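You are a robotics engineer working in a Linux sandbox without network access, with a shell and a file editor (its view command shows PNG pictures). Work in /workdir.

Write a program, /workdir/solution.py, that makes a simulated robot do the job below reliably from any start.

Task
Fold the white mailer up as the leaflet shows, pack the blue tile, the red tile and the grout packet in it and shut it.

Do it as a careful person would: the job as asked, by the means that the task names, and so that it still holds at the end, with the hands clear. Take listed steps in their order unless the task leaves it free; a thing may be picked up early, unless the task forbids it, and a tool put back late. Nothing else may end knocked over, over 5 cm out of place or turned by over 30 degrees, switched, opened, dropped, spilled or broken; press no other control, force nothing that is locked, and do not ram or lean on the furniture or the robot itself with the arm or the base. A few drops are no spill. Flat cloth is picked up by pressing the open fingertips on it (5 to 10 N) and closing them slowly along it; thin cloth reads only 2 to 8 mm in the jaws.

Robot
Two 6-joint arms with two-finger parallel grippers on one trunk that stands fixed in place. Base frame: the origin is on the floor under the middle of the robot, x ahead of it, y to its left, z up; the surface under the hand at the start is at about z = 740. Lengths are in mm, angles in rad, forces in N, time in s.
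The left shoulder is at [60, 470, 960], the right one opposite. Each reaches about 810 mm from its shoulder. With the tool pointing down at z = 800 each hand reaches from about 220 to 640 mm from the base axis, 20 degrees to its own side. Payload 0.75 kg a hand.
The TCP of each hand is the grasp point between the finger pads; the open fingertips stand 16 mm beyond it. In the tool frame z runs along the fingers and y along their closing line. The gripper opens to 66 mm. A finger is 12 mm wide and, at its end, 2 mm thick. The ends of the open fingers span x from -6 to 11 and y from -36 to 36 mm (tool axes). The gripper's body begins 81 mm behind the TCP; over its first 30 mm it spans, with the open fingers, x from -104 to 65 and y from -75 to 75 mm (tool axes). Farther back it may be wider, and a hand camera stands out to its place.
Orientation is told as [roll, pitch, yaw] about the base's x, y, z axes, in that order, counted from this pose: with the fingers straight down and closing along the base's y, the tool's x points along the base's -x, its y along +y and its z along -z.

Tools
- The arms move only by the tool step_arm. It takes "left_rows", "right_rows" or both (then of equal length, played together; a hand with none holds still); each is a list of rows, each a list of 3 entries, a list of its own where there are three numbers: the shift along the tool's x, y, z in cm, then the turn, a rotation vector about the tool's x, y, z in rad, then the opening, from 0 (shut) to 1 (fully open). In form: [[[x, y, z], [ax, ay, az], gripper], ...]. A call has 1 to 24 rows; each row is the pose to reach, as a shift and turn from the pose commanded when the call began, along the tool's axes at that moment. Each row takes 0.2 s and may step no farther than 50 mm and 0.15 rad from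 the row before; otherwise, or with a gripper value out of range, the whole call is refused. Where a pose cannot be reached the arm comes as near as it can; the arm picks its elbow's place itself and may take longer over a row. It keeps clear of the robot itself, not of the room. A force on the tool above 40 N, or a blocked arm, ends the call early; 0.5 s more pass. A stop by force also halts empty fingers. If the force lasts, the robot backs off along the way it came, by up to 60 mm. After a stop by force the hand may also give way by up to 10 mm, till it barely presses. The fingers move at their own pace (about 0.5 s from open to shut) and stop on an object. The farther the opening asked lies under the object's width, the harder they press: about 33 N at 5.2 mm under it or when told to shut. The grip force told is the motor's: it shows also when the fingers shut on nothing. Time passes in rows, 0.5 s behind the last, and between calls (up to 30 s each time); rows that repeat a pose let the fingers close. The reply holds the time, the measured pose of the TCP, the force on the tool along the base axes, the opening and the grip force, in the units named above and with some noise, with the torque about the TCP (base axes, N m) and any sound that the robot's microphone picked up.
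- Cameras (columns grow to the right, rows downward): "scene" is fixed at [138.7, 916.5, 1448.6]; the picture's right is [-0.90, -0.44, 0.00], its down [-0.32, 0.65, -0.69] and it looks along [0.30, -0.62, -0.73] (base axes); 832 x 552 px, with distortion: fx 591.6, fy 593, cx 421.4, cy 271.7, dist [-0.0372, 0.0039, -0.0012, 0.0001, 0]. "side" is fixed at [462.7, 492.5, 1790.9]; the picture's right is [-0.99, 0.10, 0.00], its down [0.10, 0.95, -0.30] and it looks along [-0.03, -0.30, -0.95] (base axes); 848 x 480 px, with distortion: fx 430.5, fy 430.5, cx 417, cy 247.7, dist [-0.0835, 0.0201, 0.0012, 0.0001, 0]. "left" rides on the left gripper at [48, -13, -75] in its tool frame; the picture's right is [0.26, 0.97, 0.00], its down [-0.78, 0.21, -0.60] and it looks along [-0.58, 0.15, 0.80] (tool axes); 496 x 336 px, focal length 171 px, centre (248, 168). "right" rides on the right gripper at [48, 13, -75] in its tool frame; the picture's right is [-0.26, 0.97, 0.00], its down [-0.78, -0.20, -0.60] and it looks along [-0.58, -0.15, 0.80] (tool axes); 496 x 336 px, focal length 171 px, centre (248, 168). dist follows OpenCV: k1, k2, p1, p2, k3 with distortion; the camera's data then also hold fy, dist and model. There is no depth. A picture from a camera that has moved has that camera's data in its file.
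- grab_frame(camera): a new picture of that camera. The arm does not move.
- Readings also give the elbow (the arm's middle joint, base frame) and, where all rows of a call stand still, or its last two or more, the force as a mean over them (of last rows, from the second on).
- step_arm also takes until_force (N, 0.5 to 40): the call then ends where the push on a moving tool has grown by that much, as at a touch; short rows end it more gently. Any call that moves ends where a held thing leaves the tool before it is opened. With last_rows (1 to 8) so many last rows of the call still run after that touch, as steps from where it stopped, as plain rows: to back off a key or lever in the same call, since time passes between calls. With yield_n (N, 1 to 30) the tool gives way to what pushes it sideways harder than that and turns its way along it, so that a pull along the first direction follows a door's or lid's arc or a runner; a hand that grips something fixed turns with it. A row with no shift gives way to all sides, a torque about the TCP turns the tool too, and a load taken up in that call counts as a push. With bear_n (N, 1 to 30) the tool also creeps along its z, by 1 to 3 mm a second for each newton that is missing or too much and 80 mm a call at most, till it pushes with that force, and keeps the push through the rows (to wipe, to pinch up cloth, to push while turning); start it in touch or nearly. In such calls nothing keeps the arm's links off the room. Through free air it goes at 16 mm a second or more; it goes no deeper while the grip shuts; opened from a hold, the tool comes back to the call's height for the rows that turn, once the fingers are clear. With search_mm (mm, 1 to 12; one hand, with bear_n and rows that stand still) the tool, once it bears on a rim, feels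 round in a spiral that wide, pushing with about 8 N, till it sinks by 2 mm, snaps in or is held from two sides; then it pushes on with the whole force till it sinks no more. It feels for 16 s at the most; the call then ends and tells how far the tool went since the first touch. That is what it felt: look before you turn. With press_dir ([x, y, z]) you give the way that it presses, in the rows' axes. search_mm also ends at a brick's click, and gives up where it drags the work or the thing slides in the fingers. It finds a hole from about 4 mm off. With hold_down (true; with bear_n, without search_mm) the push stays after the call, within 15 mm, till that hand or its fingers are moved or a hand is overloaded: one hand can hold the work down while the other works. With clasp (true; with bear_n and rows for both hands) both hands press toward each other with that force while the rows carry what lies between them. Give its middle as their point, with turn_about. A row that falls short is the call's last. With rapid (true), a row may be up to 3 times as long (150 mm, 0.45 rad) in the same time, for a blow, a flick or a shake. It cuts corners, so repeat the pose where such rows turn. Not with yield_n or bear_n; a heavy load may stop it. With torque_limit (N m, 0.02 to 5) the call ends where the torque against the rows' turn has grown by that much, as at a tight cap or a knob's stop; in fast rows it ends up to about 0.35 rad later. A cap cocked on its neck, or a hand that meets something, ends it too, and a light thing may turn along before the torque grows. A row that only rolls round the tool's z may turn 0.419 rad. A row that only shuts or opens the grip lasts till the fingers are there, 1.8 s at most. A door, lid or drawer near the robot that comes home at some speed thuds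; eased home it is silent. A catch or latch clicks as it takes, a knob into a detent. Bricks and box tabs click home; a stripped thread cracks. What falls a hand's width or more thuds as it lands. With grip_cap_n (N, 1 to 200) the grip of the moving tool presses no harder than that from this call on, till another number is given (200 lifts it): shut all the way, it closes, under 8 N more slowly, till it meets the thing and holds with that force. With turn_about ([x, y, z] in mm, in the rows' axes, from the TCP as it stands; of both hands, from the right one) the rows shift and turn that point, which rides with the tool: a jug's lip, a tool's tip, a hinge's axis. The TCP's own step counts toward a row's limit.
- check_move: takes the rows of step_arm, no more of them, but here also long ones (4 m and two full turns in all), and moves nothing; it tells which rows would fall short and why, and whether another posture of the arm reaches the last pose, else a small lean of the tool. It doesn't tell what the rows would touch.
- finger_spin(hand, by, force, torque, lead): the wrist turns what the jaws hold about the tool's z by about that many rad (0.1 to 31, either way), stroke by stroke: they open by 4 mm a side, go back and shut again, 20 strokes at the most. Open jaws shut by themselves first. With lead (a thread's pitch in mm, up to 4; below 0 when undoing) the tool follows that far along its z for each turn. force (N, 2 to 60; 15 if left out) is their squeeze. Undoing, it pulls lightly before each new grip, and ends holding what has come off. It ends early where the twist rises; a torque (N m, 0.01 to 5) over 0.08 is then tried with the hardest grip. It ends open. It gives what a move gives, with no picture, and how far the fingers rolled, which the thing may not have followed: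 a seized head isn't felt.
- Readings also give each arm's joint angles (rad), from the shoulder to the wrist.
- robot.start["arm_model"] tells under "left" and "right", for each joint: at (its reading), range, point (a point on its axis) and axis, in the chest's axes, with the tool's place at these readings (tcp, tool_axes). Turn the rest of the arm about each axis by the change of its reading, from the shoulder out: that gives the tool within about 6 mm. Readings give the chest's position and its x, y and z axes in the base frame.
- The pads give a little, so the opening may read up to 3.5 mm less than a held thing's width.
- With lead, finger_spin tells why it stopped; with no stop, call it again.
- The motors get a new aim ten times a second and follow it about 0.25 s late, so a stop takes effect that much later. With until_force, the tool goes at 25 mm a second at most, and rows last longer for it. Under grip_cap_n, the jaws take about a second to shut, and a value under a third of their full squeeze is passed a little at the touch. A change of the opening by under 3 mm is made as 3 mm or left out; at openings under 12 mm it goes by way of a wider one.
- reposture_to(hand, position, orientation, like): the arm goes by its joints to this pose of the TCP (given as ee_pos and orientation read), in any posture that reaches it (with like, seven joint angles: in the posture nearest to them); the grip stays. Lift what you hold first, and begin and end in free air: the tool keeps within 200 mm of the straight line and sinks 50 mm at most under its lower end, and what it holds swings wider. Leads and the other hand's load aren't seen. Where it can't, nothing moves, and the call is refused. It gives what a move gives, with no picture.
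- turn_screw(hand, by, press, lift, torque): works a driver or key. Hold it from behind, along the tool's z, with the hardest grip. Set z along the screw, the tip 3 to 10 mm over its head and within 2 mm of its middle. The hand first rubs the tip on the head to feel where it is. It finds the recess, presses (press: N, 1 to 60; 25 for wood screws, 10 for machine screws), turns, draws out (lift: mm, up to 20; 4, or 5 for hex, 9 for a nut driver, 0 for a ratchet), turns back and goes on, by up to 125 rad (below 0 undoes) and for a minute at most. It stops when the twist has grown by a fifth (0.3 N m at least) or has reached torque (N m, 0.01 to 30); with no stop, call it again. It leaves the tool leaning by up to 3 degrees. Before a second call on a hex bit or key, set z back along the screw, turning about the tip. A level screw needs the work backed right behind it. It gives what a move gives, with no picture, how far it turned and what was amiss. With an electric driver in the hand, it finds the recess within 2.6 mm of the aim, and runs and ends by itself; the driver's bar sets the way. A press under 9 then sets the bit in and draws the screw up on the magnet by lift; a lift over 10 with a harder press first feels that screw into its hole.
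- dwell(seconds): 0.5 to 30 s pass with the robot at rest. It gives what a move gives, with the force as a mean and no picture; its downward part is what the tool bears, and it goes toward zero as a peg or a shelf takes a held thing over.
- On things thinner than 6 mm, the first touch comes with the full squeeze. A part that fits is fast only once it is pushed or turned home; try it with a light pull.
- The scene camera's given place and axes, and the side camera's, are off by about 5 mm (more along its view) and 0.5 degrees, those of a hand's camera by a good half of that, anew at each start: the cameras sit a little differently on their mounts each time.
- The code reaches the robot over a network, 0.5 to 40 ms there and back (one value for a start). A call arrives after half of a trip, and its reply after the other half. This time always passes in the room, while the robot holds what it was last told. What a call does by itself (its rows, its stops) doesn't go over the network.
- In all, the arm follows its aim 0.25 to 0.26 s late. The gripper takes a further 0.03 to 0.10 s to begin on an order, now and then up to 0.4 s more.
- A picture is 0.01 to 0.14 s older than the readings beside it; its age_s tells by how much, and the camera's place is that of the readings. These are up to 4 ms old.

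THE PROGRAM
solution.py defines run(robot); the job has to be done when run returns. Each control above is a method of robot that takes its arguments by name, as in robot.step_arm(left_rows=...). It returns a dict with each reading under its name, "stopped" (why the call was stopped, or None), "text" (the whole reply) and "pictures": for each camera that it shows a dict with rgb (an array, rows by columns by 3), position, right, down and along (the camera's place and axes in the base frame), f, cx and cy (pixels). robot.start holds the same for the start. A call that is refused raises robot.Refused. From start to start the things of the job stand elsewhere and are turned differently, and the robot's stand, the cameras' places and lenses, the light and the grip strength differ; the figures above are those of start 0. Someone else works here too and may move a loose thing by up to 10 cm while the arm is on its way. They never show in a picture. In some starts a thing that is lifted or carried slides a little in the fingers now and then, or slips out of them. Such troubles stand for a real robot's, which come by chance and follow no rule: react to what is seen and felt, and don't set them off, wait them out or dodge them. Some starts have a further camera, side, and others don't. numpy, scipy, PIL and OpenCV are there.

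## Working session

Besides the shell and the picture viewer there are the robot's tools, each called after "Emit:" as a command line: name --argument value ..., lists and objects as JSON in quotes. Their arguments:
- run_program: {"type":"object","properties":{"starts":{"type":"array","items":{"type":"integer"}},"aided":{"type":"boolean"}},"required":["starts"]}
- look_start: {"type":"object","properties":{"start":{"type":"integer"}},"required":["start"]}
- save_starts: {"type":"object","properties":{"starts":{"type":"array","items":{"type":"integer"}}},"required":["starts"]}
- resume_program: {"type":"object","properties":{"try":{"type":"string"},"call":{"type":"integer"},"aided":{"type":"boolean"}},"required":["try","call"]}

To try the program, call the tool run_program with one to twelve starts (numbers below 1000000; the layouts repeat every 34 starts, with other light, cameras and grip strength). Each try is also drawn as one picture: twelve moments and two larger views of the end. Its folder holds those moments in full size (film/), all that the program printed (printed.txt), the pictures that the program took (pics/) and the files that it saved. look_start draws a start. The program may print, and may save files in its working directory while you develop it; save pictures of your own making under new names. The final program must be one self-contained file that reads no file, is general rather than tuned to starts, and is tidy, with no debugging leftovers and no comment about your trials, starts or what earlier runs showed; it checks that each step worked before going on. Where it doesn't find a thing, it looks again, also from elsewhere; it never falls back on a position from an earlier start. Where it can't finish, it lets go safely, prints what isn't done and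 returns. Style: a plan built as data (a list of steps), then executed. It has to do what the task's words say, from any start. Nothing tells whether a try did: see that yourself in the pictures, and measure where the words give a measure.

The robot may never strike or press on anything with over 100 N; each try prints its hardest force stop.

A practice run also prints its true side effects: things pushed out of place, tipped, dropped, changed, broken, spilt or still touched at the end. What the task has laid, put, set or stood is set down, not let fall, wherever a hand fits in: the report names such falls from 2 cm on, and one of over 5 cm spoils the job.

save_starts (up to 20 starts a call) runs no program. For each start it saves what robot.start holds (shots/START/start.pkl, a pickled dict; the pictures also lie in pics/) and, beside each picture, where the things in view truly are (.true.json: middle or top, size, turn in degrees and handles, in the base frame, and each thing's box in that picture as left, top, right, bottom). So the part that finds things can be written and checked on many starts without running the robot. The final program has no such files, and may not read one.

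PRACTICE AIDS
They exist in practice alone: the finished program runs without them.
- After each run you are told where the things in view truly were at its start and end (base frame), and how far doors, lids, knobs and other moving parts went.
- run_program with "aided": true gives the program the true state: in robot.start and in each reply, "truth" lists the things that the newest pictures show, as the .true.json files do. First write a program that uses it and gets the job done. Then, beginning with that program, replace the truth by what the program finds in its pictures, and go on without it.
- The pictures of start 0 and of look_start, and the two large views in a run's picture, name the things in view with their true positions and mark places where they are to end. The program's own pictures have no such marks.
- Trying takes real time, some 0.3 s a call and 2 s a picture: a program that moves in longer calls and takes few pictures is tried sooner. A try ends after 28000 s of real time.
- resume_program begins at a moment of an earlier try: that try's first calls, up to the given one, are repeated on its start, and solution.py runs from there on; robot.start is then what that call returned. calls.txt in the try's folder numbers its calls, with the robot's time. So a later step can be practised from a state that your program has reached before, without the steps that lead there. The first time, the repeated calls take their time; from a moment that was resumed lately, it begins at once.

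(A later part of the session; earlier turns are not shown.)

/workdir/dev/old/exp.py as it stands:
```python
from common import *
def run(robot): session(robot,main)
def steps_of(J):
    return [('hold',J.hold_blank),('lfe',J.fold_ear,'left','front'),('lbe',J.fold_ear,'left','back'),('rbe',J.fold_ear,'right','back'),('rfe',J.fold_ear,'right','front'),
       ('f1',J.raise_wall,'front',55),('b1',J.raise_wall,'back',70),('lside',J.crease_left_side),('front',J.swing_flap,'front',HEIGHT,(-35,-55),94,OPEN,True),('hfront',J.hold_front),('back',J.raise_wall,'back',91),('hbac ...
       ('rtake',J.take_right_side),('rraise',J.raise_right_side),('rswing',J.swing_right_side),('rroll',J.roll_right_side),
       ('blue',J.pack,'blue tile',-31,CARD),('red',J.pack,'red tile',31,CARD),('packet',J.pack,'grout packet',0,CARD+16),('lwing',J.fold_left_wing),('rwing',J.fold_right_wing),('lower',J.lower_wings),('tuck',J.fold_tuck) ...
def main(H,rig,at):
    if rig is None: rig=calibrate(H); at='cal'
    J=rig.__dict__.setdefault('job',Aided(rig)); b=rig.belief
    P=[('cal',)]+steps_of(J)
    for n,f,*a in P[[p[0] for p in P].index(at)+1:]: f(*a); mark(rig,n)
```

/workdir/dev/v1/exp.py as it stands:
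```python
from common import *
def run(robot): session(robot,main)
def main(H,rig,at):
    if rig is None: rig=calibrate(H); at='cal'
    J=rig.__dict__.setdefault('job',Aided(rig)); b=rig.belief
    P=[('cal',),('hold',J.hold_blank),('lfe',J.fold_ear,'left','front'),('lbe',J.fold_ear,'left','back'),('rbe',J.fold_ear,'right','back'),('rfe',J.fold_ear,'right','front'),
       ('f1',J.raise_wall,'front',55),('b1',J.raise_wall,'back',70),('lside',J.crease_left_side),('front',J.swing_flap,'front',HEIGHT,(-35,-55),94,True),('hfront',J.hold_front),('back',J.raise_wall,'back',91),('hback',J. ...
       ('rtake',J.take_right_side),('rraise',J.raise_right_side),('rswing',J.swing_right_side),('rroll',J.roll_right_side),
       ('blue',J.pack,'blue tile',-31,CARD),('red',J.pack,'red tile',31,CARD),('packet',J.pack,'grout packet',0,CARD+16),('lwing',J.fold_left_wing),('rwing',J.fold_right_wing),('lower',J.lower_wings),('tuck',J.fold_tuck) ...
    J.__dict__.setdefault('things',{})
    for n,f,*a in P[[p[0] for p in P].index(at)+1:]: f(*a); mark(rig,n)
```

```bash
cd /workdir/dev; wc -l parts/*.py; cat exp.py; cat ../solution.py
```

```text
  1005 parts/a_core.py
   146 parts/b_job.py
   194 parts/c_start.py
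   233 parts/d_walls.py
   247 parts/e_sides.py
   145 parts/f_pack.py
   156 parts/g_shut.py
   104 parts/h_plan.py
  2230 total
from harness import *
def run(robot): session(robot,fails=0,stop='crease_left_side')
import sys, traceback
sys.path.insert(0, '/workdir/dev')
def run(robot):
    import exp
    exp.run(robot)
```

```bash
cd /workdir/dev; sed -n 1,480p parts/a_core.py
```

```text
"""Folds a roll-end mailer from its flat blank, packs it and shuts it."""

import re
from collections import Counter, namedtuple
from contextlib import suppress
from functools import partial
from itertools import product

import cv2
import numpy as np
from scipy.spatial import cKDTree
from scipy.spatial.transform import Rotation

DEG = np.pi / 180
TABLE = 740.0

# ---------------------------------------------------------------- geometry


def turn(vector):
    return cv2.Rodrigues(np.array(vector, float))[0]


def turn_of(rotation):
    return Rotation.from_matrix(rotation).as_rotvec()


def about_y(angle):
    return turn([0, angle, 0])


def about_z(angle):
    return turn([0, 0, angle])


def pose(rotation=None, position=(0, 0, 0)):
    frame = np.eye(4)
    if rotation is not None:
        frame[:3, :3] = rotation
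    frame[:3, 3] = position
    return frame


def inverse(frame):
    return pose(frame[:3, :3].T, -frame[:3, :3].T @ frame[:3, 3])


def place(frame, points):
    return np.asarray(points, float) @ frame[:3, :3].T + frame[:3, 3]


def nudge(twist, centre):
    """The motion that turns about a centre by twist[3:] and shifts it by twist[:3]."""
    rotation = turn(twist[3:])
    return pose(rotation, np.add(twist[:3], centre) - rotation @ centre)


def unit(vectors):
    vectors = np.asarray(vectors, float)
    return vectors / np.maximum(np.linalg.norm(vectors, axis=-1, keepdims=True), 1e-9)


def wrapped(angles):
    return (angles + np.pi) % (2 * np.pi) - np.pi


def dot(a, b):
    return (a * b).sum(-1)


def angle_between(a, b):
    return np.arccos(np.clip((np.sum(a[:3, :3] * b[:3, :3]) - 1) / 2, -1, 1))


def box_distance(points, centres, halves):
    """The least distance of some points from some boxes, below zero if one lies inside."""
    outside = np.abs(points[:, None] - centres) - halves
    return (np.linalg.norm(np.maximum(outside, 0), axis=2) + np.minimum(outside.max(2), 0)).min(initial=60)


def blend(a, b, share, point):
    """A pose between two others, with one point of the tool on a straight line."""
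    rotation = a[:3, :3] @ turn(share * turn_of(a[:3, :3].T @ b[:3, :3]))
    return pose(rotation, (1 - share) * place(a, point) + share * place(b, point) - rotation @ point)


# -------------------------------------------------------------------- arms

DOWN = np.diag([-1.0, 1.0, -1.0])
TIP = np.array([3.0, 0.0, 16.0])
OPEN = 66.0
OTHER = {"left": "right", "right": "left"}
UPPER_ARM, ELBOW_SET, FOREARM, HAND = 305.85, 0.19595, 300.0, 199.74
LOWER = np.array([-3.054, -1.815, 0.035, -3.054, -1.832, -3.054])
UPPER = np.array([3.054, 1.221, 3.106, 3.054, 2.199, 3.054])
STRAIGHT = 0.12
STIFFNESS = np.array([80.0, 265.0, 227.0, 78.0, 37.0, 10.4])
# Spread of an arm's errors: its foot, its joints' zeros, their give, the tool's seat.
ARM_SPREAD = np.r_[[4] * 3, [0.5 * DEG] * 3, np.array([0.7, 0.7, 1, 2.5, 2.5, 2.5]) * DEG,
                   [0.2] * 6, [0.7] * 3, [0.7 * DEG] * 3]
# Cuts through a finger: z, least x, greatest x and the outer face's y.
FINGER = [(16, -1.8, 7.8, 2.3), (-10, -11.6, 13, 13.6), (-34, -20.6, 17.5, 23), (-44, -24.3, 24, 26),
          (-50, -25, 26, 27.2), (-56, -23.5, 24, 27.2), (-59, -19.6, 18.6, 27.2), (-81, -19.6, 18.6, 27.2)]
FINGER_EDGES = [((-2.92, 0.32, 12.95), (-24.67, 6.47, -45)), ((8.21, 3.44, 13.92), (13.04, 13.79, -10)),
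                ((0.1, 0, 16), (5.9, 0, 16)), ((-19.48, 8, -61), (-19.48, 8, -72))]


# Boxes that hold the rest of the hand: centre and half size.
BODY = np.array([((-8, 0, -96), (32, 80, 17)), ((-8, 0, -160), (36, 42, 55)), ((-75, 0, -115), (40, 26, 30)),
                 ((42, 0, -84), (26, 28, 16))], float)
CUBE = np.array([(x, y, z) for x in (-1, 1) for y in (-1, 1) for z in (-1, 1)])
STAND_FRONT, STAND_TOP = 175.0, 840.0


def hand_boxes(opening):
    """Centres and half sizes of boxes that hold the hand and its finger on the +y side."""
    levels = np.array([16, 10, 2, -8, -20, -34, -50, -81])
    z, least, most, outer = np.array(FINGER[4::-1]).T
    low = np.c_[np.interp(levels[1:], z, least), np.full(7, opening / 2), levels[1:]]
    high = np.c_[np.interp(levels[1:], z, most), opening / 2 + np.interp(levels[1:], z, outer), levels[:-1]]
    return np.r_[(low + high) / 2, BODY[:, 0]], np.r_[(high - low) / 2, BODY[:, 1]]


def finger_cuts(opening, side):
    return [np.array([(x, side * (opening / 2 + y), z) for x in (least, most)
                      for y in (0.106 * (16 - max(z, -60)), outer)]) for z, least, most, outer in FINGER]


class Arm:
    """Kinematics of one arm, and a model of how its soft joints fall short."""

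    def __init__(self, name, start):
        self.name = name
        self.shoulder = np.round(start["chest position"]) + start["arm_model"][name]["point"][1]
        self.read(start)
        self.mount = inverse(self.forward(self.q)) @ camera_pose(start["pictures"][name])
        self.aim = self.q.copy()
        self.command = self.forward(self.q)
        self.heading = np.zeros(6)
        self.trim = np.zeros(6)
        self.opening = self.width
        self.load = None

    def read(self, reply):
        rotation = Rotation.from_euler("xyz", reply[self.name + "_orientation"]).as_matrix() @ DOWN
        self.reading = [float(angle) for angle in reply[self.name + "_joint angles"]]
        joints = np.delete(self.reading, 2)
        joints[[0, 3, 5]] *= SIDES[self.name]
        self.q = self.solve(pose(rotation, reply[self.name + "_ee_pos"]), joints)
        self.width = reply[self.name + "_gripper_width"]

    def links(self, q):
        """The tool's pose, and a point on and the direction of each joint's axis."""
        waist = about_z(q[0])
        elbow = self.shoulder + waist @ about_y(q[1] + ELBOW_SET)[:, 2] * UPPER_ARM
        forearm = waist @ about_y(q[1] + q[2])
        wrist = elbow + forearm[:, 2] * FOREARM
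        rolled = forearm @ about_z(q[3])
        tool = rolled @ about_y(q[4]) @ about_z(q[5])
        return (pose(tool, wrist + tool[:, 2] * HAND),
                np.array([self.shoulder, self.shoulder, elbow, wrist, wrist, wrist]),
                np.array([waist[:, 2], waist[:, 1], waist[:, 1], forearm[:, 2], rolled[:, 1], tool[:, 2]]))

    def forward(self, q):
        return self.links(q)[0]

    def solve(self, tool, near):
        """Joint angles for a pose, with the wrist turned the way nearest to the given angles."""
        x, y, z = place(tool, [0, 0, -HAND]) - self.shoulder
        reach = np.clip(np.sqrt(x * x + y * y + z * z), 20, UPPER_ARM + FOREARM - 1e-3)
        lift = np.arccos((UPPER_ARM ** 2 + reach ** 2 - FOREARM ** 2) / (2 * UPPER_ARM * reach))
        bend = np.arccos((reach ** 2 - UPPER_ARM ** 2 - FOREARM ** 2) / (2 * UPPER_ARM * FOREARM))
        arm = [np.arctan2(y, x), np.arctan2(np.hypot(x, y), z) - lift - ELBOW_SET, bend + ELBOW_SET]
        w = (about_z(arm[0]) @ about_y(arm[1] + arm[2])).T @ tool[:3, :3]
        options = [np.array(arm + [np.arctan2(s * w[1, 2], s * w[0, 2]), s * np.arccos(np.clip(w[2, 2], -1, 1)),
                                   np.arctan2(s * w[2, 1], -s * w[2, 0])]) for s in (1, -1)]
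        return near + min((wrapped(q - near) for q in options), key=lambda change: np.abs(change).sum())

    def jacobian(self, q, point=TIP):
        tool, points, axes = self.links(q)
        return np.vstack([np.cross(axes, place(tool, point) - points).T, axes.T])

    def droop(self, q):
        """How far the arm's weight would turn each joint against its stiffness."""
        tool, points, axes = self.links(q)
        torque = np.zeros(6)
        for mass, centre, joints in ((0.79, 0.25 * points[1] + 0.75 * points[2], 2),
                                     (0.73, 0.38 * points[2] + 0.62 * points[3], 3),
                                     (0.71, place(tool, [-10, 0, -90]), 6)):
            lever = centre - points
            torque[:joints] += 9.81e-3 * mass * (axes[:, 1] * lever[:, 0] - axes[:, 0] * lever[:, 1])[:joints]
        return torque / STIFFNESS

    def shortfall(self, q, heading):
        """Command minus reading, for joints that last moved the given ways."""
        droop = self.droop(q)
        friction = np.array([0.0008, 0.001 + 0.48 * abs(droop[1]), 0.0065, 0.0025, 0.0025, 0.002])
        return heading * friction - droop * [0, 0.75, 0.5, 0.68, 0.2, 0.6]

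    def true_pose(self, q, errors):
        tool = self.forward(q + errors[6:12] + errors[12:18] * self.droop(q))
        return nudge(errors[:6], self.shoulder) @ tool @ nudge(errors[18:], TIP)

    def error_jacobian(self, q):
        """How each of the arm's errors shifts and turns the fingertips."""
        tool = self.forward(q)
        joints = self.jacobian(q)
        foot = np.eye(6)
        foot[:3, 3:] = np.cross(np.eye(3), place(tool, TIP) - self.shoulder).T
        return np.hstack([foot, joints, joints * self.droop(q), np.kron(np.eye(2), tool[:3, :3])])

    def joints_for(self, tool, errors, near):
        q = self.solve(inverse(nudge(errors[:6], self.shoulder)) @ tool @ inverse(nudge(errors[18:], TIP)), near)
        return q - errors[6:12] - errors[12:18] * self.droop(q)

    def follow(self, tool, errors, last):
        """Rows of joint angles on to a nearby pose; a nearly straight wrist leans off rather than spin the forearm."""
        q = self.joints_for(tool, errors, last)
        spin = q[3] - last[3] if min(abs(q[4]), abs(q[4] + errors[10])) > STRAIGHT else 0.0
        if 0 < abs(spin) < 0.15:
            return [q]
        start, rows, weights = self.true_pose(last, errors), [last], np.array([1, 1, 1, 10, 10, 10])
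        for share in np.linspace(0, 1, int(abs(spin) / 0.15) + 2)[1:]:
            goal, q = blend(start, tool, share, TIP), np.r_[rows[-1][:3], last[3] + share * spin, rows[-1][4:]]
            for _ in range(3):
                here = self.true_pose(q, errors)
                miss = np.r_[place(goal, TIP) - place(here, TIP), turn_of(goal[:3, :3] @ here[:3, :3].T)]
                q += np.linalg.lstsq(self.jacobian(q) * np.outer(weights, [1, 1, 1, 0, 1, 1]), miss * weights, None)[0]
            rows.append(q)
        return rows[1:]


# ---------------------------------------------------------------- pictures


def camera_pose(picture):
    u, _, v = np.linalg.svd(np.c_[picture["right"], picture["down"], picture["along"]])
    return pose(u @ v, picture["position"])


def project(picture, camera, points):
    local = (np.asarray(points, float) - camera[:3, 3]) @ camera[:3, :3]
    depth = np.maximum(local[..., 2], 1e-3)
    x, y = local[..., 0] / depth, local[..., 1] / depth
    if "dist" in picture:
        k1, k2, p1, p2, k3 = picture["dist"]
        r = np.minimum(x * x + y * y, 2.5)
        x, y = x * k + 2 * p1 * x * y + p2 * (r + 2 * x * x), y * k + p1 * (r + 2 * y * y) + 2 * p2 * x * y
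    pixels = np.stack([picture["cx"] + picture["f"] * x, picture["cy"] + picture.get("fy", picture["f"]) * y], -1)
    return np.clip(pixels - 0.5, -2e4, 2e4)


def in_frame(picture, pixels, margin=3):
    size = np.array(picture["rgb"].shape[1::-1])
    return ((pixels > margin) & (pixels < size - 1 - margin)).all(-1)


def lookup(image, pixels):
    pixels = pixels.astype(np.float32)
    return cv2.remap(image, pixels[..., 0], pixels[..., 1], cv2.INTER_LINEAR, borderMode=cv2.BORDER_REPLICATE)


def hull_mask(picture, camera, solids, grow):
    """The pixels that a set of convex solids cover."""
    mask = np.zeros(picture["rgb"].shape[:2], np.uint8)
    for corners in solids:
        if ((corners - camera[:3, 3]) @ camera[:3, 2]).min() > 1:
            cv2.fillConvexPoly(mask, cv2.convexHull(project(picture, camera, corners).round().astype(np.int32)), 1)
    return cv2.dilate(mask, cv2.getStructuringElement(cv2.MORPH_ELLIPSE, (2 * grow + 1,) * 2)) > 0


FALLING, STEP, GROOVE = range(3)


def edge_strength(grey, pixels, normals, kinds, reach):
    """Offsets along each normal, and how much the picture there looks like that kind of edge."""
    offsets = np.arange(-reach - 2, reach + 2.01, 0.5)
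    along = normals[:, None, ::-1] * [-1.5, 1.5]
    across = pixels[:, None] + offsets[:, None] * normals[:, None]
    profile = sum(lookup(grey, across + k * along) for k in (-1, 0, 1)) / 600
    fall = profile[:, 2:-6] - profile[:, 6:-2]
    groove = np.minimum(profile[:, :-8], profile[:, 8:]) - profile[:, 4:-4]
    return offsets[4:-4], np.choose(kinds[:, None], [fall, np.abs(fall), groove])


def edge_candidates(grey, pixels, normals, kinds, reach):
    """For each point the offsets of the three likeliest edges, and their weights."""
    offsets, strength = edge_strength(grey, pixels, normals, kinds, reach)
    before, here, after = strength[:, :-2], strength[:, 1:-1], strength[:, 2:]
    peak = (here >= before) & (here > after)
    fine = 0.25 * (before - after) / np.minimum(before - 2 * here + after, -1e-6)
    least = np.where(kinds == FALLING, 0.05, 0.02)[:, None]
    weight = peak * np.clip((here - least) / (2.5 * least), 0, 1) * np.where(kinds == FALLING, 1, 0.6)[:, None]
    best = np.argsort(-weight - 1e-3 * here, 1)[:, :3]
    return np.take_along_axis(offsets[1:-1] + fine * peak, best, 1), np.take_along_axis(weight, best, 1)


def robust_step(jacobian, offsets, weights, information, pull, reach):
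    """One round of fitting to edge candidates under a Gaussian prior."""
    step = np.zeros(len(pull))
    rows = np.arange(len(offsets))
    for scale in np.geomspace(0.8 * reach, max(reach / 5, 0.8), 6):
        miss = offsets - (jacobian @ step)[:, None]
        fit = weights / (1 + (miss / scale) ** 2) ** 2
        best = fit.argmax(1)
        weight = fit[rows, best] / (1.5 * scale) ** 2
        normal = jacobian.T @ (jacobian * weight[:, None]) + information
        step = np.linalg.solve(normal, jacobian.T @ (weight * offsets[rows, best]) + pull)
    return step, normal, (np.abs(miss[rows, best]) < 1.3) & (weights[rows, best] > 0)


def seat_camera(mount, pictures, opening):
    """Where a hand's camera truly sits, from the fingers' edges in its pictures."""
    picture = pictures[0]
    grey = np.mean([p["rgb"].mean(2) for p in pictures], 0).astype(np.float32)
    ends = np.array([(np.add(edge, [0, opening / 2, 0]) * [1, side, 1]) for edge in FINGER_EDGES for side in (1, -1)])
    points = np.concatenate([np.linspace(a, b, 12) for a, b in ends])
    tangents = np.repeat(unit(ends[:, 1] - ends[:, 0]), 12, 0)
    information = np.diag(1 / np.r_[[4.0] * 3, [0.5 * DEG] * 3] ** 2)

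    def edges(camera):
        pixels = project(picture, camera, points)
        return pixels, unit(project(picture, camera, points + tangents) - pixels)[:, ::-1] * [1, -1]

    def refine(twist):
        for reach in (12, 8, 6, 4, 3, 2):
            camera = nudge(twist, mount[:3, 3]) @ mount
            pixels, normals = edges(camera)
            offsets, weights = edge_candidates(grey, pixels, normals, np.full(len(points), STEP), reach)
            slope = np.stack([dot(project(picture, camera, points + 0.1 * e) - pixels, normals) * 10
                              for e in np.eye(3)], 1)
            step, _, good = robust_step(-np.c_[slope, np.cross(points - camera[:3, 3], slope)], offsets,
                                        weights * in_frame(picture, pixels)[:, None], information,
                                        -information @ twist, reach)
            twist = twist + step
        strength = edge_strength(grey, pixels, normals, np.full(len(points), STEP), 0.5)[1].max(1)
        return (good * np.minimum(strength, 0.2)).sum(), twist

    guesses = [np.array([x, y, z, 0, 0, 0.0]) for x in (-3, 0, 3) for y in (-3, 0, 3) for z in (-3, 0, 3)]
    return nudge(max(map(refine, guesses), key=lambda fit: fit[0])[1], mount[:3, 3]) @ mount


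# ------------------------------------------------------------------ mailer
# The mailer's frame: u along the floor to the right, v towards the lid, w up from the table.

CARD = 1.6
HALF_LENGTH, HALF_WIDTH, HEIGHT = 95.75, 61.0, 68.0
EAR_HINGE, WING_HINGE, LID_LENGTH = 93.4, 87.5, 119.2
SIDES = {"right": 1, "left": -1}
ENDS = {"front": -1, "back": 1}


def cut_blank():
    """Each panel's parent, a point on its crease, the crease's direction and its outline."""
    def mirrored(outline, u, v=1):
        return [(u * a, v * b) for a, b in outline]

    def whole(half):
        return half + mirrored(half, -1)[::-1]

    panels = {
        "floor": (None, None, None, whole([(95.75, -61), (95.75, 61)])),
        "front": ("floor", (0, -61), (-1, 0), whole([(93.4, -61), (93.4, -129), (10.5, -129), (8.5, -122.8),
                                                     (3.5, -119)])),
        "back": ("floor", (0, 61), (1, 0), whole([(93.4, 61), (93.4, 129)])),
        "lid": ("back", (0, 129), (1, 0), whole([(87.5, 129), (87.5, 248.2)])),
        "tuck": ("lid", (0, 248.2), (1, 0), whole([(83.7, 248.2), (83.7, 289), (80.8, 300), (72.5, 308.8),
                                                   (61, 312)]))}
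    outer = [(95.75, -61.7), (163.8, -61.7), (163.8, 61.7), (95.75, 61.7)]
    rim = [(163.8, -59.3), (168.7, -59.2), (168.7, 59.2), (163.8, 59.3)]
    inner = [(168.7, -59.2), (235, -55.8), (235, -44.5), (236.6, -43), (236.6, -22), (235, -20.5)]
    inner += mirrored(inner, 1, -1)[::-1]
    wing = [(87.5, 131.5), (96, 131.8), (107, 135.5), (116, 141.5), (126, 150.5), (138, 166.5), (147.6, 182),
            (147.6, 223), (87.5, 244.3)]
    ear = [(93.4, 63), (147, 63.3), (150.6, 68), (150.6, 111.7), (125, 125.3), (93.4, 127.5)]
    for side, s in SIDES.items():
        for name, parent, outline in (("outer", "floor", outer), ("rim", side + " outer", rim),
                                      ("inner", side + " rim", inner), ("wing", "lid", wing),
                                      ("front ear", "front", mirrored(ear, 1, -1)), ("back ear", "back", ear)):
            panels[f"{side} {name}"] = (parent, (s * outline[0][0], 0), (0, -s), mirrored(outline, s))
    return panels


PANELS = cut_blank()
NAMES = list(PANELS)
CREASES = NAMES[1:]


def lineage(name):
    return [] if name == "floor" else [name] + lineage(PANELS[name][0])


CARRIED_BY = np.array([[crease in lineage(name) for crease in CREASES] for name in NAMES])


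def draw_blank():
    chart = np.zeros((1000, 1000), np.uint8)
    for index, name in enumerate(NAMES):
        cv2.fillPoly(chart, [np.round(np.add(PANELS[name][3], [250, 150]) * 32).astype(np.int32)], index + 1, shift=4)
    return chart.astype(np.int8) - 1


CHART = draw_blank()


def panel_at(points):
    """Which panel lies at these points of the flat blank (-1 for none)."""
    cells = np.clip(np.round((points + [250, 150]) * 2), 0, 999).astype(int)
    return CHART[cells[..., 1], cells[..., 0]]


CUT, FOLD, SLOT, SLOT_END = range(4)


def mark_blank():
    """Points along the blank's edges: their panel, place, tangent, outward direction and sort."""
    marks = []
    for index, name in enumerate(NAMES):
        outline = np.array(PANELS[name][3], float)
        sense = np.sign(cv2.contourArea(outline.astype(np.float32), True))
        for a, b in zip(outline, np.roll(outline, -1, 0)):
            count = int(np.linalg.norm(b - a) / 4.95)
            tangent = unit(b - a)
            outward = sense * tangent[::-1] * [1, -1]
            for k in range(count):
                point = a + (k + 0.5) / count * (b - a)
                beyond = panel_at(point + 2.2 * outward)
                neighbour = NAMES[beyond] if beyond >= 0 else ""
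                if not neighbour or PANELS[neighbour][0] != name:
                    marks.append((index, *point, 0, *tangent, 0, *outward, 0,
                                  FOLD if neighbour == PANELS[name][0] else CUT))
    for u in (-91.2, 91.2):
        for s in (-1, 1):
            marks += [(0, u, s * v, 0, 0, 1, 0, 1, 0, 0, SLOT) for v in (23, 28, 33, 38, 42)]
            marks += [(0, u, s * v, 0, 1, 0, 0, 0, s * k, 0, SLOT_END) for v, k in ((19.7, 1), (45, -1))]
    marks = np.array(marks)
    return marks[:, 0].astype(int), marks[:, 1:4], marks[:, 4:7], marks[:, 7:10], marks[:, 10].astype(int)


MARK_PANEL, MARK_POINT, MARK_TANGENT, MARK_OUTWARD, MARK_SORT = mark_blank()


def unfold(base, angles):
    """Each panel's frame (which carries the flat blank's coordinates) for crease angles in degrees."""
    frames = {"floor": base @ pose(None, [0, 0, CARD / 2])}
    for name in CREASES:
        parent, pivot, axis, _ = PANELS[name]
        angle = angles.get(name, 0) * DEG
        frames[name] = frames[parent] @ nudge([0, 0, 0, axis[0] * angle, axis[1] * angle, 0], [*pivot, 0])
    return frames


def dot_blank():
    """Points spread over the flat blank, and their panels."""
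    grid = np.mgrid[-240:241:15, -135:316:15].reshape(2, -1).T
    grid = grid[panel_at(grid) >= 0]
    return np.r_[MARK_POINT[::2, :2], grid], np.r_[MARK_PANEL[::2], panel_at(grid)]


DOT_POINT, DOT_PANEL = dot_blank()


def card_cloud(panels, without=()):
    """Points spread over the mailer, but for some of its panels."""
    keep = np.array([name not in without for name in NAMES])[DOT_PANEL]
    frames = np.array([panels[name] for name in NAMES])[DOT_PANEL[keep]]
    return np.einsum("nij,nj->ni", frames[:, :3, :2], DOT_POINT[keep]) + frames[:, :3, 3]


def cast(frames, eye, targets):
    """Where the rays from the eye meet each panel, as a share of the way to their targets."""
    origin = np.einsum("pji,pj->pi", frames[:, :3, :3], eye - frames[:, :3, 3])[:, None]
    rays = (targets - eye) @ frames[:, :3, :3]
    share = -origin[..., 2] / np.where(np.abs(rays[..., 2]) < 1e-9, 1e-9, rays[..., 2])
    hit = panel_at(origin[..., :2] + share[..., None] * rays[..., :2]) == np.arange(len(frames))[:, None]
    return np.where(hit & (share > 0), share, np.inf)


def visible_marks(view, camera, panels):
```

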